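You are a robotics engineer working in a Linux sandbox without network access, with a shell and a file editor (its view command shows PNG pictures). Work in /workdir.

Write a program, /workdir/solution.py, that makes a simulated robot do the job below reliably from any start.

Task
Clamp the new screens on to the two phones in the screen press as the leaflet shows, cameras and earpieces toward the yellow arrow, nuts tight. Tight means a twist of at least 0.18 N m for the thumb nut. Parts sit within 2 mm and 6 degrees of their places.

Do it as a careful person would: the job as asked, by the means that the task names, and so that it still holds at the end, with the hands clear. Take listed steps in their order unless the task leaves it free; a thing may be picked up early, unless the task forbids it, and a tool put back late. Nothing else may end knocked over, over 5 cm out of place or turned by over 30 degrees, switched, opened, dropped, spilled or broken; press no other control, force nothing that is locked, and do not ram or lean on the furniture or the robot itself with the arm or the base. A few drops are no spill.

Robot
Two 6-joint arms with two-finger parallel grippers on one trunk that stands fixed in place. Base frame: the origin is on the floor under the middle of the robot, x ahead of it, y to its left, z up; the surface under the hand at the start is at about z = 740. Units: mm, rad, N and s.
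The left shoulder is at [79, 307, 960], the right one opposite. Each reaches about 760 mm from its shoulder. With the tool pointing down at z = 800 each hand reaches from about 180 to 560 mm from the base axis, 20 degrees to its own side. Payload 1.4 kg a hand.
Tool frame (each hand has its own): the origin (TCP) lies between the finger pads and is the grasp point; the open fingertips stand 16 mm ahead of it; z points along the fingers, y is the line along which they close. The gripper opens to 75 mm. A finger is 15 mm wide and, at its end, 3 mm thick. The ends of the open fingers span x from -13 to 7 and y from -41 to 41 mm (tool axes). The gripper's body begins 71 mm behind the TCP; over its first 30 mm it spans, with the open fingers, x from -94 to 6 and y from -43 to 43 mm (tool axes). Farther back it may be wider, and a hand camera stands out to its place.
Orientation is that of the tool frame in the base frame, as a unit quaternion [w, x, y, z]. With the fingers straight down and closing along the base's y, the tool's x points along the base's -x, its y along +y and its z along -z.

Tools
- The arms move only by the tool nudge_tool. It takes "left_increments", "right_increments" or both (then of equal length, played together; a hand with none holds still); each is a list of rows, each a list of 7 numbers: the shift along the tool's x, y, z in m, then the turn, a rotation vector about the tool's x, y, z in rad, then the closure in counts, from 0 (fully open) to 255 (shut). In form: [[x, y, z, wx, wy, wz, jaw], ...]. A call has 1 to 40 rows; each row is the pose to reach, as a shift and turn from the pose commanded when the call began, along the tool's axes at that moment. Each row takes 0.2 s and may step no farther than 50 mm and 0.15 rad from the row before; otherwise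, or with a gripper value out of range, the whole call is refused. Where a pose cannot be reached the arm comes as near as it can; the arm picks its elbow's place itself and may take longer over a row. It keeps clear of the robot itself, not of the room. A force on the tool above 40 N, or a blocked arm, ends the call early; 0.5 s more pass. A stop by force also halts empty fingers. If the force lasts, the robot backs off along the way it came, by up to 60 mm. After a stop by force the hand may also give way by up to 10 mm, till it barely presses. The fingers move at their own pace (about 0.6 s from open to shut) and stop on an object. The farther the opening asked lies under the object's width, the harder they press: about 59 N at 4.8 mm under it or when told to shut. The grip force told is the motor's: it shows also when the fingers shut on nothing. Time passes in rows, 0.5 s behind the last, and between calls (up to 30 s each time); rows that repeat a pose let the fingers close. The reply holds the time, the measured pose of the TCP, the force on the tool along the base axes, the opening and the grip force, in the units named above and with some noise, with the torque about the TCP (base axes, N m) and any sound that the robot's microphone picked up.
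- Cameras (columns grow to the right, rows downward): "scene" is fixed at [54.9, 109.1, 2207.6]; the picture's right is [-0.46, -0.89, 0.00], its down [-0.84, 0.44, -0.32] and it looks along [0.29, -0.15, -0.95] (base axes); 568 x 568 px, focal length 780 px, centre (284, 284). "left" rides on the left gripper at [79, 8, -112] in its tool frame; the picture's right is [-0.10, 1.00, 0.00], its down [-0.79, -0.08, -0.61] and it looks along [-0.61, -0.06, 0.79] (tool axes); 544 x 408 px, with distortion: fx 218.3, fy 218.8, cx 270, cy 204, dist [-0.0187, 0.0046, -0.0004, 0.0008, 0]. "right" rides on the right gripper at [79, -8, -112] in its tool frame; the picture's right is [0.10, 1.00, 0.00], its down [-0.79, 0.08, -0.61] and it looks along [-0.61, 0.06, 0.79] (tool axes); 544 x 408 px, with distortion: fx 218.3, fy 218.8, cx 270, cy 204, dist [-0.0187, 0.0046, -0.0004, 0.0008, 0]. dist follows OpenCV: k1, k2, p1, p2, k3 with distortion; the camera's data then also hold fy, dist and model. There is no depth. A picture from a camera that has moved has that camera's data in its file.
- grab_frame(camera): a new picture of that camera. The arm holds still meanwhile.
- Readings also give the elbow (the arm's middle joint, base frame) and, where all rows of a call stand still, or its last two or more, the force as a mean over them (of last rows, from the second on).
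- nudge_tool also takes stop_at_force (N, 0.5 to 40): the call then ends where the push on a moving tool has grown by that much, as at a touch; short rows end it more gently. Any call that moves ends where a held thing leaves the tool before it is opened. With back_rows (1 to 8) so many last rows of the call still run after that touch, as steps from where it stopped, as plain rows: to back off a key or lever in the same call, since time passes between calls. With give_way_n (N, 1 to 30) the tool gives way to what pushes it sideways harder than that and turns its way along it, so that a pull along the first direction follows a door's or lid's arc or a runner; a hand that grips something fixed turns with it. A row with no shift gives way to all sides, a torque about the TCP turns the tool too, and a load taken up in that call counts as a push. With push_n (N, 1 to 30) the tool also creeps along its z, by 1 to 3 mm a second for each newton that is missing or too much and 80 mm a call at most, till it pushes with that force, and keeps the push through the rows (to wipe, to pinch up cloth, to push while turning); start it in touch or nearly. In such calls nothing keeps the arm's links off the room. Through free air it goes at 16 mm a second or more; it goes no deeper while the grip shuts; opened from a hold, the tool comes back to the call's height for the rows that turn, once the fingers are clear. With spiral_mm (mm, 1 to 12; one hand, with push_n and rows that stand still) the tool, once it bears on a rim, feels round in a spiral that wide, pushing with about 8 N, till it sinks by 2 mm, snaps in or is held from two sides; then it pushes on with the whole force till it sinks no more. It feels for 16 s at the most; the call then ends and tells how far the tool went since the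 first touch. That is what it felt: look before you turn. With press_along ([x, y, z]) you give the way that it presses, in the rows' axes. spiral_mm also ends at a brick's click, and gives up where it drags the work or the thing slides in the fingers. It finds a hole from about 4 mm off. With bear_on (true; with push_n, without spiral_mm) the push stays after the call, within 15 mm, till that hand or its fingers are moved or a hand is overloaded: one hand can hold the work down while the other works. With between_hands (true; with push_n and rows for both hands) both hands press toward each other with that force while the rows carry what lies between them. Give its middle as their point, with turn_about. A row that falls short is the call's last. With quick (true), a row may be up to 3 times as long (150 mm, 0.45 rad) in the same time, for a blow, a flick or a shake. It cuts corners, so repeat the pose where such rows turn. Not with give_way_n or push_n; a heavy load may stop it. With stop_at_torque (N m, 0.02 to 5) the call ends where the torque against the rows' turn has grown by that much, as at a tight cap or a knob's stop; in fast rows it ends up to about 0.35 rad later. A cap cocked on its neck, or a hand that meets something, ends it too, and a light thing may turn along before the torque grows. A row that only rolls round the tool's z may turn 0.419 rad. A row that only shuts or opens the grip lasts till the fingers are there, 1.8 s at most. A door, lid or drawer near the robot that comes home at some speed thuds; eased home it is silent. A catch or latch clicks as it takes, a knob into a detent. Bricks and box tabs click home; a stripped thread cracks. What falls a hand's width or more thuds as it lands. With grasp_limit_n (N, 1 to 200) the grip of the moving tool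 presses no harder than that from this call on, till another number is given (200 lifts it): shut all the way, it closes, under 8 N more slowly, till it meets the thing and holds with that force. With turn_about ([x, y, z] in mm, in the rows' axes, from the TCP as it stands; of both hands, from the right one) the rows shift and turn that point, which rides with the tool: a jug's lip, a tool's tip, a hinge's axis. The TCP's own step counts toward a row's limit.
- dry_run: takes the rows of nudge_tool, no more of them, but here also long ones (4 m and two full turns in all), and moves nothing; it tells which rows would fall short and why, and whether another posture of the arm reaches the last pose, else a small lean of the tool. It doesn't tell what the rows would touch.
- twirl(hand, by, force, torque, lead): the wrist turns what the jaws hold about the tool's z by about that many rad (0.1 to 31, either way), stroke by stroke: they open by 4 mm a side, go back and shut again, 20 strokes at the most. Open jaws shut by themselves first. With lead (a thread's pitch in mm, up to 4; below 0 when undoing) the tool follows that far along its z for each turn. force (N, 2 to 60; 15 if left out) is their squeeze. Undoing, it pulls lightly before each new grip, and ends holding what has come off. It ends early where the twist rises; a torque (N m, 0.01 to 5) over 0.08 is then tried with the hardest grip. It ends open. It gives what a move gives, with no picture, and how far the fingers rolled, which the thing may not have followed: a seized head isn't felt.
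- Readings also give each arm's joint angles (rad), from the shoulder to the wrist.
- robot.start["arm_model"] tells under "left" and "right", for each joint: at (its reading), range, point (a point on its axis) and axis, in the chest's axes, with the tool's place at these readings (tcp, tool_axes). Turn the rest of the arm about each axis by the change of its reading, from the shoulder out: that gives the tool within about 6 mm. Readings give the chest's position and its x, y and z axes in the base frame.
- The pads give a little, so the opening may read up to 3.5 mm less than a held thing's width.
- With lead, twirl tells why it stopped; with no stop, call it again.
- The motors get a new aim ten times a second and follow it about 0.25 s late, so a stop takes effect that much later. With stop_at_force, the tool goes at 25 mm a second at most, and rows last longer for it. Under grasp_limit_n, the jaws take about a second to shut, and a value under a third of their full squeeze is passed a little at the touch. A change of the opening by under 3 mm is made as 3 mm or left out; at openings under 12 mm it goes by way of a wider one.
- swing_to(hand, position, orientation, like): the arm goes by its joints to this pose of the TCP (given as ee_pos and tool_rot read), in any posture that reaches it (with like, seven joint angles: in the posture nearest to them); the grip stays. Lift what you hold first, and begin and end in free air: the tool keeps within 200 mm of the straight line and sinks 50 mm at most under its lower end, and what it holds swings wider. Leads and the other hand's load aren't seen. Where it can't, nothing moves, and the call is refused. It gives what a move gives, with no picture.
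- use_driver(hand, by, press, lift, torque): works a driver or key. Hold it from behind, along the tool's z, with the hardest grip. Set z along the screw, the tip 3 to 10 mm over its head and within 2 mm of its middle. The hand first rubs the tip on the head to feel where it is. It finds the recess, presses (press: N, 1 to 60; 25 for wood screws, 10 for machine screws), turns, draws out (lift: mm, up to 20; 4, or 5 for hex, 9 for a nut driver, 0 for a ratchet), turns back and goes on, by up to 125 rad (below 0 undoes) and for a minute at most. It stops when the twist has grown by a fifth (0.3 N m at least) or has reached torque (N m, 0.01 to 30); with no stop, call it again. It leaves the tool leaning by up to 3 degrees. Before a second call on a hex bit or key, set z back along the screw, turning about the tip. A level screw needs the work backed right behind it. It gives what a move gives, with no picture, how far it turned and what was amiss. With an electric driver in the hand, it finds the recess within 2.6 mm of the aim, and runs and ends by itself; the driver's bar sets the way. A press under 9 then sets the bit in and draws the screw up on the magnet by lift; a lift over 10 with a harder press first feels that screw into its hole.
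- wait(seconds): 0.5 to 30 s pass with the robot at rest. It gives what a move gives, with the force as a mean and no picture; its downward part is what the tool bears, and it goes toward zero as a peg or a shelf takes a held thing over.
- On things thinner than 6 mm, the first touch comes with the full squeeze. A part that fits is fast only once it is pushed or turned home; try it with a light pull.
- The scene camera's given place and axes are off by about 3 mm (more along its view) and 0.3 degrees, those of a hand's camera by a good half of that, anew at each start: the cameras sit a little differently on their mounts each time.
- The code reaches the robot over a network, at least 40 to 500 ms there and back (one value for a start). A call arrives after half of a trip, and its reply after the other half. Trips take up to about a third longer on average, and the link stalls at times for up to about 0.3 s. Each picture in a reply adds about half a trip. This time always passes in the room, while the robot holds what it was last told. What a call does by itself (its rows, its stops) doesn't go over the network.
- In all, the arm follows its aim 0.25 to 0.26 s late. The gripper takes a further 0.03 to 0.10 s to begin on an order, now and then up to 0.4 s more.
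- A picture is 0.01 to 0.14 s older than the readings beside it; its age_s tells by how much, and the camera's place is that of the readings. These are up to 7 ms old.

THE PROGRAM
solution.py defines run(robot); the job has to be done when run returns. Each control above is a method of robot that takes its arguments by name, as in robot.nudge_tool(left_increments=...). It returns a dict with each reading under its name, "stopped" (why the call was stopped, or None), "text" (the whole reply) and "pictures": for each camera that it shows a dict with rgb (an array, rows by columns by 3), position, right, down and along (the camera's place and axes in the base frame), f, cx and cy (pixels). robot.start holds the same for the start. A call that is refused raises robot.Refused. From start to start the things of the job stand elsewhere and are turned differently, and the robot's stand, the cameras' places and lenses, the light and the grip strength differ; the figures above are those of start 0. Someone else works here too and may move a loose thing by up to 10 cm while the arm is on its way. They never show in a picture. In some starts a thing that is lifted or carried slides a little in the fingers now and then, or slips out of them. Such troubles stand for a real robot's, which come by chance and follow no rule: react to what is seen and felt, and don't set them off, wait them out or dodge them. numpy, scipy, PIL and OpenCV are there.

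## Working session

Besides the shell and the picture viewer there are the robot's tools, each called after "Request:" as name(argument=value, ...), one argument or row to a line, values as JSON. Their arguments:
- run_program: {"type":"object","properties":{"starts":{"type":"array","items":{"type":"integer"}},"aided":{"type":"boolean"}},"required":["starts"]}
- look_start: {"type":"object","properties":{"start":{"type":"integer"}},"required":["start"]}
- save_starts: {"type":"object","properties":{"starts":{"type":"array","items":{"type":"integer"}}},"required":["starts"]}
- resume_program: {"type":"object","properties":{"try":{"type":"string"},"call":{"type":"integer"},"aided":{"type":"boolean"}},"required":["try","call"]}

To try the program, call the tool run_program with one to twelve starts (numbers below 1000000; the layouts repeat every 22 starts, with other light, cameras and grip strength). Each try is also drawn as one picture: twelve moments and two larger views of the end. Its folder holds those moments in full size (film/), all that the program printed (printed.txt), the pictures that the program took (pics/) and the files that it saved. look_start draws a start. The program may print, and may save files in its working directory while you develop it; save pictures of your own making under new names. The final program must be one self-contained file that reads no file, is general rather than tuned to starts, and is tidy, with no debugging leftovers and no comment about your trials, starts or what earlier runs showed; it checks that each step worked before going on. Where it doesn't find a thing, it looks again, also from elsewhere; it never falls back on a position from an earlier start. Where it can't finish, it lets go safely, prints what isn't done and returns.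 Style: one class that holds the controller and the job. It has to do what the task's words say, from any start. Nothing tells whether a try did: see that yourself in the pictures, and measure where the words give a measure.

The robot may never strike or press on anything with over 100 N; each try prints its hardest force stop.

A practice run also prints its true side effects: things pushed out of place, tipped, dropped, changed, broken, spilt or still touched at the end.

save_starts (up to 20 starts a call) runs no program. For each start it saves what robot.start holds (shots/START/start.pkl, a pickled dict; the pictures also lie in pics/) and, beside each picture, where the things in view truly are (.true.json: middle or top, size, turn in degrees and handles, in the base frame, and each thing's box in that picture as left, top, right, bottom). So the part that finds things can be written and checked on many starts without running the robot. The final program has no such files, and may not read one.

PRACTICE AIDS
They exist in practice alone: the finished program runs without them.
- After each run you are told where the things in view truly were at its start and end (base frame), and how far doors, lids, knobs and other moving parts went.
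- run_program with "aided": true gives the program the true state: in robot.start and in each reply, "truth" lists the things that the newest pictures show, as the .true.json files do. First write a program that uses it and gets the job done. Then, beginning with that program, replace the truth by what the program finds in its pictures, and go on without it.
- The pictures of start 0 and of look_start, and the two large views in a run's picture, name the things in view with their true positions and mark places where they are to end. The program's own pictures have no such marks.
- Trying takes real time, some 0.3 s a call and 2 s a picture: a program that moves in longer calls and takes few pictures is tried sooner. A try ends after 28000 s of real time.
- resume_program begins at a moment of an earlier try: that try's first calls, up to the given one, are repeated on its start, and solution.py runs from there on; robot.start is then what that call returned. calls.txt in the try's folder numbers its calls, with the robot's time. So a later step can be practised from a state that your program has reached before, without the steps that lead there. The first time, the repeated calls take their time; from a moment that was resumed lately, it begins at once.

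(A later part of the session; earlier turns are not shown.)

```bash
cd /workdir && ls && wc -l src/*.py && cat src/a_head.py
```

```text
brief.sh
exp
fk.sh
kin.py
mk.sh
pics
runs
shots
solution.py
src
start0
v
  302 src/a_head.py
  154 src/b_map.py
  365 src/c_see.py
  193 src/d_move.py
  436 src/e_job.py
  201 src/f_nut.py
 1651 total
"""Clamps new screens on to two phones in a screen press.

The arms' readings are off by degrees, so the hand cameras do the measuring: outlines of
the parts are fitted to the pictures, and one Kalman filter joins the fits into a map of
the parts and a model of each arm's errors. Units are mm, rad and N. Poses are 4 x 4
matrices; a part's x runs along it toward the arrow, and z = 0 is its underside.
"""
import itertools
from functools import partial
from types import SimpleNamespace

import cv2
import numpy as np
from numpy.linalg import inv, norm, solve
from scipy.optimize import linear_sum_assignment
from scipy.spatial.transform import Rotation

DEG = np.pi / 180
ORIGIN = (0, 0, 0)

# The press.
PLATE_TOP, BRACKET_TOP, POST_TOP, POST_X, BAY_Y = 14.0, 35.0, 62.7, 80.0, 46.0
RISER, BAR_TOP, THREAD_TOP, PITCH = 11.0, 48.3, 54.3, 1.0

# Colours as limits on log(red / green), log(blue / green) and brightness.
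WOOD = np.array([140.0, 110.0, 76.0])
COLOURS = {
    "red": ((0.6, -0.5, 5), (9, 0.5, 999)),
    "blue": ((-9, 0.28, 5), (-0.22, 9, 999)),
    "green": ((-9, -0.8, 5), (-0.25, 0.08, 999)),
    "board": ((-9, -0.8, 5), (-0.01, 0.2, 110)),
    "cream": ((-0.08, -0.62, 50), (0.25, -0.06, 999)),
    "yellow": ((-0.05, -9, 5), (0.6, -0.56, 999)),
    "slate": ((-0.2, -0.17, 18), (0.13, 0.25, 110)),
    "black": ((-0.26, -0.22, 0), (0.2, 0.38, 75)),
    "grey": ((-0.13, -0.18, 40), (0.12, 0.2, 999)),
    "white": ((-0.13, -0.15, 70), (0.12, 0.2, 999)),
    "wood": ((0.12, -0.62, 40), (0.4, -0.2, 999)),
}


def frame(shift=(0, 0, 0), turn=(0, 0, 0)):
    pose = np.eye(4)
    pose[:3, :3] = cv2.Rodrigues(np.array(turn, float))[0]
    pose[:3, 3] = shift
    return pose


def unpack(step):
    return frame(step[:3], step[3:])


def pack(pose):
    return np.r_[pose[:3, 3], Rotation.from_matrix(pose[:3, :3]).as_rotvec()]


def spin(angle):
    return frame(turn=(0, 0, angle))


def raised(pose, height):
    return frame((0, 0, height)) @ pose


def heading(pose):
    return np.arctan2(pose[1, 0], pose[0, 0])


def is_upright(pose):
    return pose[2, 2] > 0.75


def apply(pose, points):
    return np.asarray(points) @ pose[:3, :3].T + pose[:3, 3]


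def adjoint(pose):
    """Takes a small motion in the pose's own axes to the axes of its parent."""
    matrix = np.zeros((6, 6))
    matrix[:3, :3] = matrix[3:, 3:] = pose[:3, :3]
    matrix[:3, 3:] = np.cross(pose[:3, 3], pose[:3, :3].T).T
    return matrix


def spread(x, y, z, roll, pitch, yaw):
    """Six lengths and angles, the angles given in degrees."""
    return np.array([x, y, z, roll * DEG, pitch * DEG, yaw * DEG])


# The arm: where each joint sits on the link before it, and its axis.
LINKS = [((0, 0, 0), 2), ((20, 0, 0), 1), ((0, 0, 264), 1), ((245, 0, 60), 1), ((74, 0, 0), 2), ((0, 0, 0), 0)]
FLANGE = frame((166.3, 0, -44), (0, np.pi / 2, 0))
UPPER_ARM, FOREARM, STRAIGHT = 264.0, np.hypot(245, 60), np.arctan2(60, 245) - np.pi / 2


def forward(shoulder, joints):
    """The tool's pose, and the motion that each joint gives (columns, base frame)."""
    pose, origins, axes = frame(shoulder), [], []
    for (shift, axis), angle in zip(LINKS, joints):
        pose = pose @ frame(shift, np.eye(3)[axis] * angle)
        origins.append(pose[:3, 3])
        axes.append(pose[:3, axis])
    return pose @ FLANGE, np.c_[np.cross(origins, axes), axes].T


def inverse(shoulder, pose):
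    """Joint angles for a tool pose; the elbow comes out straight where it is too far."""
    wrist = (pose @ inv(FLANGE))[:3, 3] - shoulder
    swing = np.arctan2(wrist[1], wrist[0])
    hand = spin(-swing) @ pose
    side, pitch = np.arcsin(np.clip(hand[1, 2], -1, 1)), np.arctan2(-hand[2, 2], hand[0, 2])
    out, up = norm(wrist[:2]) - 20 - 74 * np.cos(pitch), wrist[2] + 74 * np.sin(pitch)
    bend = np.arccos(np.clip((out**2 + up**2 - UPPER_ARM**2 - FOREARM**2) / (2 * UPPER_ARM * FOREARM), -1, 1))
    lift = np.arctan2(out, up) - np.arctan2(FOREARM * np.sin(bend), UPPER_ARM + FOREARM * np.cos(bend))
    elbow = bend + STRAIGHT
    rest = spin(-side) @ frame(turn=(0, -pitch, 0)) @ hand
    return np.array([swing, lift, elbow, pitch - lift - elbow, side, np.arctan2(rest[2, 1], rest[1, 1])])


def hand_pose(point, yaw=0.0, lean=0.0):
    """Fingers down, then leaning so that they point forward, then turned about the vertical."""
    return frame(point, (0, 0, yaw)) @ frame(turn=(0, np.pi - lean, 0))


def box(x0, x1, y0, y1):
    (x0, x1), (y0, y1) = sorted((x0, x1)), sorted((y0, y1))
    return np.array([[x0, y0], [x1, y0], [x1, y1], [x0, y1]], float)


def rounded(half_x, half_y, radius):
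    corners = np.repeat([(1, 1), (-1, 1), (-1, -1), (1, -1)], 5, axis=0) * [half_x - radius, half_y - radius]
    angles = (np.arange(4)[:, None] + np.linspace(0, 1, 5)).ravel() * np.pi / 2
    return corners + radius * np.c_[np.cos(angles), np.sin(angles)]


def disc(x, y, radius, sides=12):
    angles = np.arange(sides) * 2 * np.pi / sides
    return (x, y) + radius / np.cos(np.pi / sides) * np.c_[np.cos(angles), np.sin(angles)]


def prism(outline, bottom, top, colour=None, hole=False, noise=1.0):
    """A convex piece of a part, with points along its upper edge. Without a colour it only hides others."""
    points, along = [], []
    corners = outline[::-1] if hole else outline
    for start, side in zip(corners, np.roll(corners, -1, 0) - corners):
        count = max(1, round(norm(side) ** 0.75 / 1.5))
        points += [(*(start + side * (i + 0.5) / count), top) for i in range(count)]
        along += [(*(side / norm(side)), 0)] * count
    return SimpleNamespace(outline=outline, bottom=bottom, top=top, colour=colour, hole=hole, noise=noise,
                           points=np.array(points), along=np.array(along),
                           corners=np.array([(x, y, z) for x, y in outline for z in (bottom, top)]))


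def contours(piece, eye):
    """Points and directions of a piece's rim toward the eye, of its other rim, and of the lines where its walls turn away."""
    other = piece.points - (0, 0, piece.top - piece.bottom)
    way = 1 if 2 * eye[2] > piece.top + piece.bottom else -1
    sides = np.roll(piece.outline, -1, 0) - piece.outline
    facing = ((eye[:2] - piece.outline) * sides[:, ::-1]) @ (1, -1) > 0
    lines = np.reshape([(*piece.outline[i], z, 0, 0, -1 if facing[i] else 1)
                        for i in np.flatnonzero(facing != np.roll(facing, 1))
                        for z in np.arange(piece.bottom + 1.5, piece.top - 1, 1.6)], (-1, 6))
    return np.vstack([*(piece.points, other)[::way], lines[:, :3]]), np.vstack([way * piece.along] * 2 + [lines[:, 3:]])


def mark(outline, height, colour, noise=1.0):
    return prism(outline, height, height, colour, noise=noise)


def holes(places, radius, height, colour):
    return [prism(disc(x, 0, radius), height, height, colour, hole=True) for x in places]


def press_shape():
    paint = PLATE_TOP + 0.2
    return [prism(box(-99.9, 99.9, -89.7, 89.7), 0, PLATE_TOP - 0.5, "slate"),
            mark(box(-65, 65, 31, 61), paint, "blue"),
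            mark(box(-65, 65, -61, -31), paint, "red"),
            mark(np.array([[70.3, -13.1], [92.5, 0], [70.3, 13.1]]), paint, "yellow"),
            *[prism(disc(x, y, 3), PLATE_TOP, POST_TOP) for x in (POST_X, -POST_X) for y in (BAY_Y, -BAY_Y)]]


def mould_shape(colour):
    pieces = [prism(rounded(92.1, 18, 5), 0, 8, colour), *holes((POST_X, -POST_X), 3.5, 8, colour)]
    for x, y in itertools.product((1, -1), repeat=2):
        pieces += [prism(box(45.5 * x, 63.5 * x, 18 * y, 32.5 * y), 0, 8),
                   prism(box(45.5 * x, 63.5 * x, 29.8 * y, 32.5 * y), 8, 21, colour),
                   prism(box(60.8 * x, 63.5 * x, 14.5 * y, 32.5 * y), 8, 21, colour)]
    return pieces


def phone_shape(colour):
    return [prism(rounded(59, 28, 6.5), 0, 6.4), mark(rounded(58.2, 27.1, 6), 6.45, "cream", 1.2),
            mark(rounded(56.2, 25.1, 4), 6.5, "board", 1.2), mark(box(-42.6, 24.6, -23, 23), 6.5, colour, 1.2),
            mark(box(29.3, 50.6, -2.5, 20), 6.5, "white")]


def screen_shape(colour):
    display = [mark(box(-53.7, 47.7, -25.05, 25.05), 2.7, "black")] if colour == "white" else []
    return [prism(rounded(59, 28, 6.7), 0.6, 2.7, colour), *display]


def pad_shape():
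    return [prism(rounded(59, 28, 7), 0, 7.2, "green")]


def bar_shape():
    return [prism(rounded(92, 15, 5), 0, 10, "grey"), *holes((POST_X, -POST_X), 3.5, 10, "grey")]


def nut_shape():
    return [prism(disc(0, 0, 13.65, 32), 4.8, 16, "yellow"), prism(disc(0, 0, 6.7), 0, 4.8, "yellow"),
            *holes((0,), 3.3, 16, "yellow"), *holes((0,), 3.3, 0, "yellow")]


# A finger's corners in the tool frame (y outward from its pad), and the lines that outline it.
FINGER = np.array([(7, 0, 16), (7, 2.8, 16), (7.1, 7.6, -11.3), (6.9, 23.3, -48.1), (15.6, 17.6, -62),
                   (-7.3, 0, 14.5), (-36, 0, -27), (15, 0, -70)])
FINGER_LINES = [(1, 2, 8), (2, 3, 16), (3, 4, 5), (6, 5, 16)]
RACK = np.array([(26.8, -30, -74.1), (26.8, 30, -74.1)])


def lattice(low, high, pitch):
    axes = [np.linspace(a, b, int(np.ceil((b - a) / pitch)) + 1) for a, b in zip(low, high)]
    return np.array(list(itertools.product(*axes)))


# Points that fill a finger, and the rest of the hand with its camera.
FINGER_POINTS = np.vstack([lattice((-7.3 - 0.68 * (16 - z), 0, z), (7, np.interp(-z, (-16, 11, 48), (2.8, 7.6, 23)), z), 6)
                           for z in (16, 12, 8, 3, -3, -11, -20, -30, -40, -50, -60)])
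CAMERA = (79, 0, -112)
BODY_POINTS = np.vstack([lattice((-94, -46, -101), (10, 46, -71), 12), lattice((-84, -40, -200), (-4, 40, -101), 25),
                         lattice((0, -12, -124), (65, 12, -108), 10),
                         apply(frame(CAMERA, (0, -0.66, 0)), lattice((-14, -22, -19), (14, 22, 9), 10))])
SIGHT_LINE = np.linspace((0, 0, 14), CAMERA, 30)

# The platform that the arms stand on.
PLATFORM = np.array([(-80, -440, 780), (168, 440, 853)])
PLATFORM_POINTS = lattice(PLATFORM[0], PLATFORM[1] + 3, 20)


def box_distance(points, low, high):
    beyond = np.maximum(low - points, points - high)
    return norm(np.maximum(beyond, 0), axis=1) + np.minimum(beyond.max(1), 0)


def eased(rows):
    """Shares of a move, row by row, that starts and ends gently."""
    return (1 - np.cos(np.linspace(0, np.pi, int(np.ceil(rows)) + 1)[1:])) / 2


def blend(start, end, share):
    step = pack(inv(start) @ end)
    return start @ unpack(share * step)


def project(picture, points):
    """Pixels of points given in the camera's frame."""
    x, y = np.moveaxis(points[..., :2] / np.maximum(points[..., 2:], 5), -1, 0)
    k1, k2, p1, p2, k3 = picture.get("dist", np.zeros(5))
    r = np.minimum(x * x + y * y, 4)
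    bulge = 1 + r * (k1 + r * (k2 + r * k3)) + 2 * np.clip(p1 * y + p2 * x, -0.01, 0.01)
    return np.stack([picture["f"] * (x * bulge + p2 * r) + picture["cx"] - 0.5,
                     picture.get("fy", picture["f"]) * (y * bulge + p1 * r) + picture["cy"] - 0.5], -1)


def sample(image, pixels, how=cv2.INTER_LINEAR):
    pixels = pixels.astype(np.float32)
    if pixels.ndim == 2:
        return sample(image, pixels[None], how)[0]
    return cv2.remap(image, pixels[..., 0], pixels[..., 1], how)


def limits(colour):
    bounds = np.array(COLOURS[colour], np.float32)
    bounds[:, 2] = np.log(bounds[:, 2] + 2) / 4
    return bounds


def belongs(tints, bounds):
    """How surely (0 to 1) each tint lies within a colour's limits."""
    margin = np.minimum(tints - bounds[..., 0, :], bounds[..., 1, :] - tints)
    return np.clip(0.5 + np.minimum(np.minimum(margin[..., 0], margin[..., 1]), margin[..., 2]) / 0.1, 0, 1)


def contrast(inner, outer):
    step = norm(inner - outer, axis=-1)
    return step / (step + 0.12 * norm(inner + outer, axis=-1) + 0.005)


def fill(image, pixels, value):
    cv2.fillPoly(image, [np.round(pixels * 8).astype(np.int32)], value, shift=3)


def hull(pixels):
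    return cv2.convexHull(pixels.astype(np.float32))[:, 0]


def select(edges, chosen):
    return SimpleNamespace(**{name: values[chosen] for name, values in vars(edges).items()})
```

```bash
cd /workdir && cat src/b_map.py
```

```text
class ScreenPressJob:
    """Finds the parts, drives both arms and stacks the two bays of the press."""

    ARM_ERROR = spread(1.5, 1.5, 1.5, 0.3, 0.3, 0.3)
    TABLE_SLACK = spread(4, 4, 0.3, 0.2, 0.2, 3)
    GRIP_SLACK, FREE_SLACK = spread(0.4, 0.15, 2.5, 1, 4, 0.25), spread(2, 2, 2.5, 4, 4, 2)
    FRICTION = np.array([4, 14, 5, 7, 8, 7]) * 1e-3
    SIDESTEP = np.array([9, 0, 0, 0, -22, 20]) * 1e-3
    STIFFNESS = np.array([80, 80, 80, 10, 10, 10]) * 1e3
    JOINT_LOW = np.array([-1.5, -1.4, STRAIGHT + 0.3, -1.46, -1.46, -1.98])
    JOINT_HIGH = np.array([1.5, 1.9, 1.41, 1.46, 1.46, 1.98])
    CRUISE = 85.0
    TIP_HEIGHT = {"mould": 1.5, "phone": -0.5, "screen": -0.3, "pad": 1.3, "bar": 2.0, "nut": 5.0}
    SQUEEZE = {"mould": 40, "phone": 18, "screen": 10, "pad": 12, "bar": 45, "nut": 25}
    # How a dropped part may lie: its roll in degrees, and in how many directions that is tried.
    TUMBLES = {"mould": ((40, 2), (90, 2), (180, 1)), "bar": ((40, 2), (90, 1)), "nut": ((32, 8), (90, 12), (180, 1))}
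    NUT_SQUEEZE, NUT_TORQUE = 42, 0.38
    MOST_LEAN = {"mould": 35, "phone": 40, "screen": 40, "pad": 40, "bar": 35, "nut": 35}

    def __init__(self, robot):
        self.robot, self.reply = robot, robot.start
        self.nodes, self.cov = [], np.zeros((0, 0))
        self.floor = self.add_node(None, np.eye(4), np.zeros(6))
        self.table = self.add_node(self.floor, frame((0, 0, 740)), spread(0, 0, 7, 0.1, 0.1, 0))
        self.arms, self.things, self.spots = [], [], []
        self.wall, self.berth = -380.0, 5.0
        self.add_arm("right", -1)
        self.add_arm("left", 1)
        self.press = self.add_thing("press", press_shape())
        self.phones = [self.add_thing("phone", phone_shape(c), c, RISER) for c in ("blue", "red")]
        self.moulds = [self.add_thing("mould", mould_shape(c), c) for c in ("blue", "red")]
        self.pads = [self.add_thing("pad", pad_shape()) for _ in range(2)]
        white_screen, self.black_screen = [self.add_thing("screen", screen_shape(c), c, RISER) for c in ("white", "black")]
        self.screens = [self.black_screen, white_screen]
        self.bars = [self.add_thing("bar", bar_shape()) for _ in range(2)]
        self.nuts = [self.add_thing("nut", nut_shape()) for _ in range(4)]

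    # The map: a tree of frames whose errors share one covariance.

    def add_states(self, sigmas):
        first = len(self.cov)
        self.cov = np.pad(self.cov, (0, len(sigmas)))
        self.cov[first:, first:] = np.diag(np.square(sigmas))
        return slice(first, len(self.cov))

    def add_node(self, parent, local, sigmas, arm=None):
        node = SimpleNamespace(number=len(self.nodes), parent=parent, local=local, arm=arm, kind=None,
                               states=self.add_states(sigmas))
        self.nodes.append(node)
        return node

    def add_arm(self, name, side):
        """An arm with unknown errors, which add up to a few mm only in front of its shoulder."""
        arm = SimpleNamespace(name=name, side=side, shoulder=np.array([60, 300 * side, 960.0]),
                              errors=np.zeros(12), sag=np.zeros(6), gains=None, held=None, jaw=0,
                              anchored=False, parked=False, surveyed=False)
        arm.states = self.add_states(np.array([0.8, 1, 1, 3, 3, 3, 0, 0.7, 0.7, 2.5, 2.5, 2.5]) * DEG)
        arm.command = self.read_pose(arm)
        arm.mounts = [inv(arm.command) @ self.camera_pose(self.reply["pictures"][name])]
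        arm.foot = self.add_node(self.floor, frame(arm.shoulder), spread(15, 15, 15, 0.3, 0.3, 0))
        arm.tool = self.add_node(arm.foot, np.eye(4), self.ARM_ERROR, arm)
        arm.camera = self.add_node(arm.tool, arm.mounts[0], spread(1.8, 1.8, 2.5, 0.15, 0.15, 0.15))
        arm.joints = inverse(ORIGIN, hand_pose((290, 0, -80)))
        self.arms.append(arm)
        self.fuse(arm.tool, self.floor, np.diag([1, 1, 1, 0, 0, 0]) / 2.5**2, np.zeros(6))
        self.note_joints(arm, inverse(arm.shoulder, arm.command))

    def add_thing(self, kind, pieces, colour="", rest=0.0):
        thing = self.add_node(self.table, np.eye(4), np.zeros(6))
        vars(thing).update(kind=kind, name=f"{colour} {kind}".strip(), pieces=pieces, rest=rest,
                           size=np.r_[2 * pieces[0].outline.max(0), pieces[0].top], middle=pieces[0].corners.mean(0),
                           corners=np.vstack([piece.corners for piece in pieces]), last=None, stances=[],
                           found=False, known=False, tumbled=False, done=False, tight=False)
        self.things.append(thing)
        return thing

    def read_pose(self, arm):
        w, x, y, z = self.reply[f"{arm.name}_tool_rot"]
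        return frame(self.reply[f"{arm.name}_ee_pos"], Rotation.from_quat([x, y, z, w]).as_rotvec())

    def opening(self, arm):
        return self.reply[f"{arm.name}_gripper_width"]

    @staticmethod
    def camera_pose(picture):
        axes = np.array([picture["right"], picture["down"], picture["along"]]).T
        return frame(picture["position"], Rotation.from_matrix(axes).as_rotvec())

    @staticmethod
    def error_terms(arm, joints):
        """How an arm's offsets and its give under its own weight add to its joint angles."""
        pose, motions = forward(arm.shoulder, joints)
        centre = apply(pose, (-44, 0, -130))
        drop = -(motions[2] + np.cross(motions[3:].T, centre)[:, 2]) / 300
        return np.c_[np.eye(6), np.diag(drop - [0, 1, 1, 0, 0, 0])]

    def locate(self, node):
        """A frame's pose in the base frame, and how each state moves it."""
        if node.parent is not None:
            base, jacobian = self.locate(node.parent)
        else:
            base, jacobian = np.eye(4), np.zeros((6, len(self.cov)))
        if node.arm is not None:
            arm = node.arm
            terms = self.error_terms(arm, arm.joints)
            tool, motions = forward(ORIGIN, arm.joints + terms @ arm.errors)
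            jacobian[:, arm.states] = adjoint(base) @ motions @ terms
            base = base @ tool
        pose = base @ node.local
        jacobian[:, node.states] += adjoint(pose)
        return pose, jacobian

    def pose(self, node):
        return self.locate(node)[0]

    def relate(self, node, other):
        """The node's pose in the other's frame, and how each state moves it in its own axes."""
        (pose, jacobian), (base, base_jacobian) = self.locate(node), self.locate(other)
        return inv(base) @ pose, adjoint(inv(pose)) @ (jacobian - base_jacobian)

    def attach(self, node, parent):
        change = np.eye(len(self.cov))
        node.local, change[node.states] = self.relate(node, parent)
        node.parent, self.cov = parent, change @ self.cov @ change.T

    def loosen(self, node, sigmas, keep=1.0):
        """Makes a frame less certain. A nut is round, so its frame is never turned."""
        self.cov[node.states] *= keep
        self.cov[:, node.states] *= keep
        self.cov[node.states, node.states] += np.diag(np.square(sigmas) * (1, 1, 1, 1, 1, node.kind != "nut"))

    def fuse(self, node, other, information, pull):
        """Takes in a measurement of the node's pose in the other's frame, in information form."""
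        before, jacobian = self.relate(node, other)
        link = self.cov @ jacobian.T
        prior = jacobian @ link
        gain = link @ inv(np.eye(6) + information @ prior)
        goal = before @ unpack(jacobian @ gain @ pull)
        for _ in range(2):
            step = link @ solve(prior + 1e-12 * np.eye(6), pack(inv(self.relate(node, other)[0]) @ goal))
            for each in self.nodes:
                each.local = each.local @ unpack(step[each.states])
            for arm in self.arms:
                arm.errors = arm.errors + step[arm.states]
        self.cov = self.cov - gain @ information @ link.T
        self.cov = (self.cov + self.cov.T) / 2

    def note_joints(self, arm, joints):
        """Takes in new joint readings; the unexplained part of the arm's error fades as it moves."""
        keep = 0.93 * np.exp(-norm(joints - arm.joints) / 0.1)
        arm.joints = joints
        arm.tool.local = unpack(keep * pack(arm.tool.local))
        self.loosen(arm.tool, self.ARM_ERROR * np.sqrt(1 - keep**2), keep)
```

```bash
cd /workdir && cat src/c_see.py
```

```text
    # Seeing.

    def take_view(self, arm):
        picture = self.robot.grab_frame(camera=arm.name)["pictures"][arm.name]
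        camera = self.camera_pose(picture)
        if len(arm.mounts) < 30:
            arm.mounts.append(inv(self.read_pose(arm)) @ camera)
        self.note_joints(arm, inverse(arm.shoulder, camera @ inv(np.mean(arm.mounts, 0))))
        rgb = np.asarray(picture["rgb"], np.float32)
        if arm.gains is None:
            red, blue = rgb[..., 0] / (rgb[..., 1] + 1), rgb[..., 2] / (rgb[..., 1] + 1)
            wood = rgb[(red > 1.17) & (red < 1.75) & (blue > 0.4) & (blue < 0.8) & (rgb[..., 1] > 45)]
            arm.gains = WOOD / np.median(wood, 0) if len(wood) > 2000 else None
        if arm.gains is not None:
            rgb = rgb * arm.gains.astype(np.float32)
        smooth = cv2.GaussianBlur(rgb, (0, 0), 0.6)
        logs = np.log(smooth + 6)
        tints = np.dstack([logs[..., 0] - logs[..., 1], logs[..., 2] - logs[..., 1], np.log(smooth.mean(2) + 2) / 4])
        return SimpleNamespace(arm=arm, picture=picture, light=(rgb / 255) ** 2.2, tints=tints,
                               free=self.free_pixels(arm, picture), fits={})

    def free_pixels(self, arm, picture):
        """Marks the pixels that neither the gripper nor the platform covers."""
        tool = inv(arm.camera.local)
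        free = np.zeros(picture["rgb"].shape[:2], np.uint8)
        free[1:-1, 1:-1] = 1
        for side in (1, -1):
            finger = (FINGER + (0, self.opening(arm) / 2, 0)) * (1, side, 1)
            fill(free, hull(project(picture, apply(tool, finger))), 0)
        a, b = project(picture, apply(tool, RACK))
        a, b = 3 * a - 2 * b, 3 * b - 2 * a
        fill(free, np.array([a, b, b + (0, 999), a + (0, 999)]), 0)
        platform = apply(inv(self.pose(arm.camera)), PLATFORM_POINTS)
        platform = platform[platform[:, 2] > 15]
        if len(platform) > 2:
            fill(free, hull(project(picture, platform)), 0)
        return cv2.erode(free, np.ones((7, 7), np.uint8))

    def draw_labels(self, view):
        """Paints the known pieces from the lowest up; gives their numbers as a picture, and the pieces."""
        def level(entry):
            _, piece, pose = entry
            if is_upright(pose):
                return pose[2, 3] + piece.top
            return pose[2, 3] + 15 + piece.corners.mean(0)[1:] @ inv(camera @ pose)[1:3, 3] / 1e4

        camera = inv(self.pose(view.arm.camera))
        poses = [(thing, self.pose(thing)) for thing in self.things if thing.found]
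        order = sorted(((thing, piece, pose) for thing, pose in poses for piece in thing.pieces), key=level)
        labels = np.zeros(view.free.shape, np.uint8)
        for number, (_, piece, pose) in enumerate(order, 1):
            points = apply(camera @ pose, np.r_[piece.corners, piece.points, piece.points - (0, 0, piece.top - piece.bottom)])
            points = points[points[:, 2] > 15]
            if len(points) > 2:
                fill(labels, hull(project(view.picture, points)), number)
        return labels, order

    @staticmethod
    def trace(view, pose, points, along):
        """Pixels of edge points, and the outward direction at each."""
        pixels = project(view.picture, apply(pose, points))
        tangent = project(view.picture, apply(pose, points + 0.05 * along)) - pixels
        return pixels, tangent[:, ::-1] * (-1, 1) / (norm(tangent, axis=1, keepdims=True) + 1e-12)

    def visible_edges(self, view, thing, drawing):
        """The edge points of a thing that should show, and their share of its outline.
        Where a thing rests on something, its lower edges are lost in shadow."""
        labels, order = drawing
        pose = self.relate(thing, view.arm.camera)[0]
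        eye = inv(pose)[:3, 3]
        colours = np.array([""] + [piece.colour or "" for _, piece, _ in order])
        foreign = np.array([False] + [owner is not thing for owner, _, _ in order])
        thin, bulky = thing.kind == "screen", thing.kind == "nut" or not is_upright(self.pose(thing))
        gloss = 0.3 if thing.kind in ("screen", "bar", "nut") and thing.known else 0.1
        rows, shown = [], []
        for number, (owner, piece, _) in enumerate(order, 1):
            if owner is not thing or piece.colour is None:
                continue
            points, along = contours(piece, eye)
            rim, other_rim, line = np.minimum(np.arange(len(points)) // len(piece.points), 2) == [[0], [1], [2]]
            pixels, out = self.trace(view, pose, points, along)
            wall = np.resize(((pixels[other_rim] - pixels[rim]) * out[rim]).sum(1), len(points))
            steep = np.abs(eye[2] - points[:, 2]) / norm(eye - points, axis=1)
            inner, outer = (sample(labels, pixels + step * out, cv2.INTER_NEAREST) for step in (-1.5, 2))
            free = (sample(view.free, pixels, cv2.INTER_NEAREST) > 0) & (apply(pose, points)[:, 2] > 25)
            shown += list((free & ~(foreign[inner] & (inner > number)))[rim])
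            blends = (colours[outer] == piece.colour) & (outer != number) & (not piece.hole)
            crease = rim & (wall > 2.2)
            afloat = thin or bulky or (thing is view.arm.held and piece is thing.pieces[0])
            seen = crease | rim & (steep > 0.1) & ((wall <= 0) | (not thin))
            seen |= other_rim & afloat & (wall > (0 if thin else 2.2)) | line & bulky & (steep < 0.85)
            seen &= free & (inner <= number) & (outer <= number) & (crease | ~blends)
            noise = np.select([crease, rim], [2.5 if thin or thing is self.press else 1.2, 1 + 2 * np.maximum(wall - 0.2, 0)], 1.5)
            noise *= piece.noise
            trust = np.where(crease | other_rim & (not thin), 0.3, 1) / noise
            beyond = np.where(crease, 1, 0 if piece.hole else -1)
            sheen = gloss + (0.8 - gloss) * ((1 - steep) ** 2 * ~line)[:, None]
            bounds = np.tile(limits(piece.colour), (len(points), 1, 1))
            rows.append([values[seen] for values in (points, along, noise, trust, beyond, sheen, bounds)])
        names = ("points", "along", "noise", "trust", "beyond", "sheen", "bounds")
        return SimpleNamespace(**{name: np.concatenate(values) for name, values in zip(names, zip(*rows))}), np.mean(shown)

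    @staticmethod
    def edge_score(edges, light_in, light_out, like_in, like_out):
        """How well pairs of pixels on either side of a line suit each edge point; colours pale at low angles."""
        beyond = edges.beyond[:, None]
        outside = np.where(beyond > 0, 0.3 + 0.7 * like_out, np.where(beyond < 0, 1 - 0.55 * like_out, 0.8))
        return contrast(light_in, light_out) * (edges.sheen + (1 - edges.sheen) * like_in) * outside

    def best_shift(self, view, edges, pose, reach):
        """Slides the whole outline over the picture; gives the edge points where it suits best."""
        pixels, out = self.trace(view, pose, edges.points, edges.along)
        steps = np.arange(-(reach // 2), reach // 2 + 1) * 2.0
        shifts = np.stack(np.meshgrid(steps, steps), -1).reshape(-1, 2)
        few = slice(None, None, 1 + len(pixels) // 90)
        some = select(edges, few)
        sides = [(pixels + step * out)[few, None] + shifts for step in (-1.7, 1.7)]
        score = self.edge_score(some, *[sample(view.light, at) for at in sides],
                                *[belongs(sample(view.tints, at), some.bounds[:, None]) for at in sides])
        score = np.where(sample(view.free, sides[0], cv2.INTER_NEAREST) > 0, score, 0.2)
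        best = shifts[np.argmax(score.mean(0) * (1 - 0.1 * (norm(shifts, axis=1) / reach) ** 2))]
        return pixels + best, out, np.ones(len(pixels))

    def match_edges(self, view, edges, pose, reach):
        """Seeks each edge point's edge along its normal, to a fraction of a pixel."""
        pixels, out = self.trace(view, pose, edges.points, edges.along)
        steps = np.arange(-reach - 2, reach + 2.1, 0.5)
        line = pixels[:, None] + steps[:, None] * out[:, None]
        lines = [line + out[:, None, ::-1] * (aside, -aside) for aside in (-1.2, 0, 1.2)]
        light = sum(sample(view.light, line, cv2.INTER_CUBIC) for line in lines) / 3
        like = belongs(sum(sample(view.tints, line) for line in lines) / 3, edges.bounds[:, None])
        slope = norm(light[:, 4:] + light[:, 3:-1] - light[:, 1:-3] - light[:, :-4], axis=2)
        before, here, after = slope[:, 1:-3], slope[:, 2:-2], slope[:, 3:-1]
        score = self.edge_score(edges, light[:, 1:-7], light[:, 7:-1], like[:, 1:-7], like[:, 7:-1])
        score *= (here >= before) & (here >= after) & (here >= slope[:, :-4]) & (here >= slope[:, 4:])
        at = np.arange(len(pixels)), np.argmax(score * np.exp(-0.7 * (steps[4:-4] / reach) ** 2), 1)
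        bend = np.minimum(before[at] - 2 * here[at] + after[at], -1e-9)
        offset = steps[4:-4][at[1]] + np.clip(0.25 * (before[at] - after[at]) / bend, -0.3, 0.3)
        found = pixels + offset[:, None] * out
        return found, out, score[at] * sample(view.free, found, cv2.INTER_NEAREST)

    def fit(self, view, edges, start, prior):
        """Fits a pose to the edges. A seventh unknown lets all edges seem a little swollen."""
        def misses(pose, found, out):
            points = apply(pose, edges.points)
            ray = points[:, :2] / points[:, 2:]
            push = np.c_[out, -(out * ray).sum(1)] * view.picture["f"] / points[:, 2:] @ pose[:3, :3]
            return (((found - project(view.picture, points)) * out).sum(1),
                    np.c_[push, np.cross(edges.points, push), np.ones(len(push))])

        slopes = misses(start, *self.trace(view, start, edges.points, edges.along))[1][:, :6]
        doubt = np.sqrt(np.median(((slopes @ prior) * slopes).sum(1)))
        stiffness = np.diag(np.full(7, 1 / 0.15**2))
        stiffness[:6, :6] = inv(prior)
        state = np.zeros(7)
        for reach in (None, 7, 4, 2.5, 1.5, 1.5) if doubt > 1.3 else (3, 2, 1.5, 1.5):
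            pose = start @ unpack(state[:6])
            found, out, score = (self.match_edges(view, edges, pose, reach) if reach
                                 else self.best_shift(view, edges, pose, np.clip(2.5 * doubt, 6, 30)))
            good, scale = score > 0.15, (reach or 12) / 4 * edges.noise
            for _ in range(3):
                miss, slopes = misses(start @ unpack(state[:6]), found, out)
                miss -= state[6]
                weights = good / (scale**2 + miss**2) / (1 + len(miss) / 100)
                information = slopes.T @ (slopes * weights[:, None])
                pull = slopes.T @ (weights * miss) + information @ state
                state = solve(information + stiffness, pull)
        good &= np.abs(miss) < edges.noise * np.clip(start[2, 3] / 300, 0.75, 1)
        swell = information[:6, 6] / (information[6, 6] + stiffness[6, 6])
        return SimpleNamespace(information=information[:6, :6] - np.outer(swell, information[6, :6]),
                               pull=pull[:6] - swell * pull[6], step=state[:6],
                               quality=np.average(good, weights=edges.trust),
                               clarity=np.average(good * score, weights=edges.trust))

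    def measure(self, view, thing, drawing, slack):
        """Fits a thing where the map has it, and with more slack if that suits the picture better."""
        edges, share = self.visible_edges(view, thing, drawing)
        if len(edges.points) < 15 or share < 0.15:
            return None
        start, jacobian = self.relate(thing, view.arm.camera)
        tight = jacobian @ self.cov @ jacobian.T
        loose = tight + np.diag(np.square(slack))
        fit = self.fit(view, edges, start, tight + np.diag(np.square(slack / 6)))
        if fit.quality < 0.9 and slack.any():
            other = self.fit(view, edges, start, loose)
            fit = other if other.quality > fit.quality + 0.08 else fit
        gains = [fit.pull @ cov @ solve(np.eye(6) + fit.information @ cov, fit.pull) for cov in (loose, tight)]
        fit.share, fit.moved, fit.strain = share, gains[0] - gains[1] > 20, fit.step @ solve(loose, fit.step)
        return fit

    def regain(self, view, thing, fit, slack):
        """Tries a thing farther along its length and, in the fingers, tipped; leaves it where it shows most clearly."""
        start = best = thing.local
        pitches = (0, -7, 7, -14, 14) if thing is view.arm.held else (0,)
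        for shift, pitch in itertools.product((0, -6, 6, -12, 12, -18, 18), pitches):
            thing.local = start @ frame((shift, 0, 0), (0, pitch * DEG, 0))
            other = self.measure(view, thing, self.draw_labels(view), np.r_[3, slack[1:]])
            if other and other.quality > 0.7 and other.strain < 20 and other.share > 0.4 and other.clarity > fit.clarity + 0.03:
                fit, best, other.moved = other, thing.local, True
        thing.local = best
        return fit

    def track(self, view, first=()):
        """Refits the known things that are in view. If one seems to have moved, the arm's readings are doubted first."""
        cov, poses, errors = self.cov.copy(), [node.local for node in self.nodes], [arm.errors for arm in self.arms]
        self.refit(view, first)
        if any(fit.moved and self.nodes[number] is not view.arm.held for number, fit in view.fits.items()):
            self.cov, view.fits = cov, {}
            for node, local in zip(self.nodes, poses):
                node.local = local
            for arm, error in zip(self.arms, errors):
                arm.errors = error
            self.loosen(view.arm.tool, 3 * self.ARM_ERROR)
            self.refit(view, first)

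    def refit(self, view, first):
        """Fits the given things and the nearest others, and takes the fits into the map.
        The black screen hardly shows against the press, and the rim of its display can pass for its edge."""
        arm, drawing = view.arm, self.draw_labels(view)
        eye = self.pose(arm.tool)[:3, 3]
        others = sorted((thing for thing in self.things if thing.found and thing not in first),
                        key=lambda thing: norm(self.pose(thing)[:3, 3] - eye) - thing.size[:2].sum())
        for thing in [*first, *others]:
            if len(view.fits) >= len(first) + 5:
                break
            slack = self.GRIP_SLACK if thing is arm.held else self.TABLE_SLACK
            if thing.tumbled or (thing is arm.held and thing.kind == "nut"):
                slack = self.FREE_SLACK
            fit = self.measure(view, thing, drawing, slack)
            if fit is None:
                continue
            doubtful, least = fit.quality < 0.62, 0.55
            if thing is self.black_screen:
                doubtful = thing.parent is self.table
                least = 0.7 if thing is arm.held else 0.55 if doubtful else 0.45
            if doubtful and thing in first and thing is not self.press and not thing.done:
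                fit = self.regain(view, thing, fit, slack)
            if fit.quality < least or fit.strain > 45 or (fit.moved and fit.share < 0.4):
                continue
            view.fits[thing.number] = fit
            if fit.moved and thing.done and thing not in first:
                continue
            self.loosen(thing, slack if fit.moved and not thing.done else slack / 40)
            self.fuse(thing, arm.camera, fit.information, fit.pull)
            if fit.moved or norm(fit.step[:3]) > 1:
                drawing = self.draw_labels(view)

    def fit_fingers(self, view):
        """Measures where the camera sits on the hand from the outline of the open fingers."""
        arm, points, along = view.arm, [], []
        for side, (a, b, count) in itertools.product((1, -1), FINGER_LINES):
            a, b = (FINGER[[a, b]] + (0, self.opening(arm) / 2, 0)) * (1, side, 1)
            points += [a + (b - a) * share for share in np.linspace(0.1, 0.9, count)]
            along += [side * (a - b) / norm(a - b)] * count
        ones = np.ones(len(points))
        edges = SimpleNamespace(points=np.array(points), along=np.array(along), noise=1.5 * ones, trust=ones,
                                beyond=-ones, sheen=0.1 * ones[:, None], bounds=limits("black") * ones[:, None, None])
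        whole = SimpleNamespace(**{**vars(view), "free": np.ones_like(view.free)})
        start, jacobian = self.relate(arm.tool, arm.camera)
        fit = self.fit(whole, edges, start, jacobian @ self.cov @ jacobian.T + np.diag([1, 1, 1, 0, 0, 0]))
        if fit.quality > 0.6:
            self.fuse(arm.tool, arm.camera, fit.information, fit.pull)
            view.free = self.free_pixels(arm, view.picture)
        return fit

    def candidates(self, view, thing, rest):
        """Poses on the table at which the thing's colours, seen from above, suit the picture."""
        cell, half = 3.0, int(norm(thing.size[:2]) / 6) + 5
        ground = np.stack(np.meshgrid(np.arange(100, 820, cell), np.arange(-720, 600, cell), rest + thing.size[2]), -1)
        ground = ground[:, :, 0]
        points = apply(self.relate(self.table, view.arm.camera)[0], ground)
        pixels = project(view.picture, points)
        seen = (sample(view.free, pixels, cv2.INTER_NEAREST) > 0) & (points[..., 2] > 25)
        seen &= norm(points, axis=2) < 560
        if not seen.any():
            return []
        window = np.ix_(seen.any(1), seen.any(0))
        ground, seen, tints = ground[window], seen[window], sample(view.tints, pixels[window])
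        colours = sorted({piece.colour for piece in thing.pieces} - {None, "slate", "cream"})
        maps = [np.where(seen, belongs(tints, limits(colour)), 0.3).astype(np.float32) for colour in colours]
        yaws = np.arange(0, {"nut": 1, "press": 360, "phone": 360}.get(thing.kind, 180), 6) * DEG
        scores = np.zeros((len(yaws), *seen.shape), np.float32)
        for score, yaw in zip(scores, yaws):
            plan = np.zeros((2 * half + 1,) * 2, np.uint8)
            for piece in thing.pieces:
                if piece.colour in colours:
                    fill(plan, piece.outline @ spin(yaw)[:2, :2].T / cell + half, colours.index(piece.colour) + 1)
            areas = [(plan == number + 1).astype(np.float32) for number in range(len(colours))]
            rings = [cv2.dilate(area, np.ones((5, 5))) - area for area in areas]
            suits = [cv2.filter2D(like, -1, area / max(area.sum(), 1) - ring / max(ring.sum(), 1))
                     for area, ring, like in zip(areas, rings, maps)]
            weights = np.sqrt([area.sum() for area in areas])
            score += np.minimum(np.average(suits, 0, weights), suits[weights.argmax()] + 0.05)
        best, poses = scores.max(0) * (np.abs(ground[..., :2]) > PLATFORM[1, :2] + 12).any(2), []
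        while len(poses) < 6 and best.max() > 0.35:
            at = np.unravel_index(best.argmax(), best.shape)
            poses.append(frame((*ground[at][:2], rest), (0, 0, yaws[scores[:, at[0], at[1]].argmax()])))
            best[norm(ground - ground[at], axis=2) < 0.8 * thing.size[1]] = 0
        return poses + [pose @ spin(np.pi) for pose in poses if thing.name == "white screen"]

    def owner(self, view, drawing, point):
        """The known thing that the picture shows at this point over the table, if any."""
        labels, order = drawing
        pixel = project(view.picture, apply(self.relate(self.table, view.arm.camera)[0], [point]))
        number = sample(labels, pixel, cv2.INTER_NEAREST)[0]
        return order[number - 1][0] if number else None

    def rolled_candidates(self, view, thing, rest):
        """The same for a thing that leans, or lies on its side or its back."""
        for roll, count in self.TUMBLES.get(thing.kind, ()):
            attitude = frame(turn=(roll * DEG, 0, 0)) @ frame(-thing.middle)
            middle = rest - apply(attitude, thing.corners)[:, 2].min()
            for pose in self.candidates(view, thing, middle - thing.size[2]):
                for number in range(count):
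                    yield raised(pose, thing.size[2]) @ spin(2 * np.pi * number / count) @ attitude

    def guesses(self, view, thing):
        """Sets of poses at which to try a thing, each pose with its spread, the likeliest set first.
        One that was lost may have stayed, been moved, or fallen over or on top of others."""
        def possible(pose):
            owner = self.owner(view, drawing, apply(pose, thing.size * (0, 0, 1)))
            return owner is None or (thing.last is not None and owner.kind != thing.kind)

        drawing, tilt = self.draw_labels(view), 2 if thing.kind == "nut" else 7
        if thing.last is None:
            yield [(pose, spread(6, 6, 0.3, 0.2, 0.2, 4)) for pose in self.candidates(view, thing, thing.rest) if possible(pose)]
            return
        if possible(thing.last) and thing.kind not in self.TUMBLES:
            yield [(thing.last, spread(2, 2, 1, 1, 1, 2))]
        for rests in (0, RISER), (24, 36, 48):
            guesses = [(thing.last, spread(2, 2, 1, tilt, tilt, 2))]
            for rest in rests:
                guesses += [(pose, spread(6, 6, 5, tilt, tilt, 4)) for pose in self.candidates(view, thing, rest)]
                guesses += [(pose, spread(6, 6, 6, 10, 10, 4)) for pose in self.rolled_candidates(view, thing, rest)]
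            yield [(pose, sigmas) for pose, sigmas in guesses
                   if possible(pose) and (0 in rests or not self.fits_at(thing, self.pose(self.table) @ pose))]

    def search(self, view, thing):
        """Seeks a thing anywhere in a view, and puts it on the map if its outline fits."""
        def suppose(pose, sigmas):
            thing.parent, thing.local, thing.found = self.table, pose, True
            self.loosen(thing, sigmas, keep=0)

        least = {"bar": 0.85, "nut": 0.76}.get(thing.kind, 0.66)
        for guesses in self.guesses(view, thing):
            trials = []
            for guess in guesses:
                suppose(*guess)
                fit = self.measure(view, thing, self.draw_labels(view), np.zeros(6))
                if fit and fit.share > 0.5 and fit.quality > (least if fit.share > 0.72 else 0.9) and fit.strain < 30:
                    trials.append((fit, guess))
                self.debug("candidate", thing, guess[0], fit)
            thing.found = False
            if trials:
                fit, guess = max(trials, key=lambda trial: trial[0].quality - trial[0].strain / 200)
                suppose(*guess)
                self.loosen(thing, spread(150, 150, 0, 0, 0, 40) * is_upright(thing.local))
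                self.fuse(thing, view.arm.camera, fit.information, fit.pull)
                view.fits[thing.number], thing.known = fit, True
                thing.tumbled = thing.kind in self.TUMBLES and thing.local[2, 2] < np.cos(22 * DEG)
                return

    def debug(self, *a):
        pass
```

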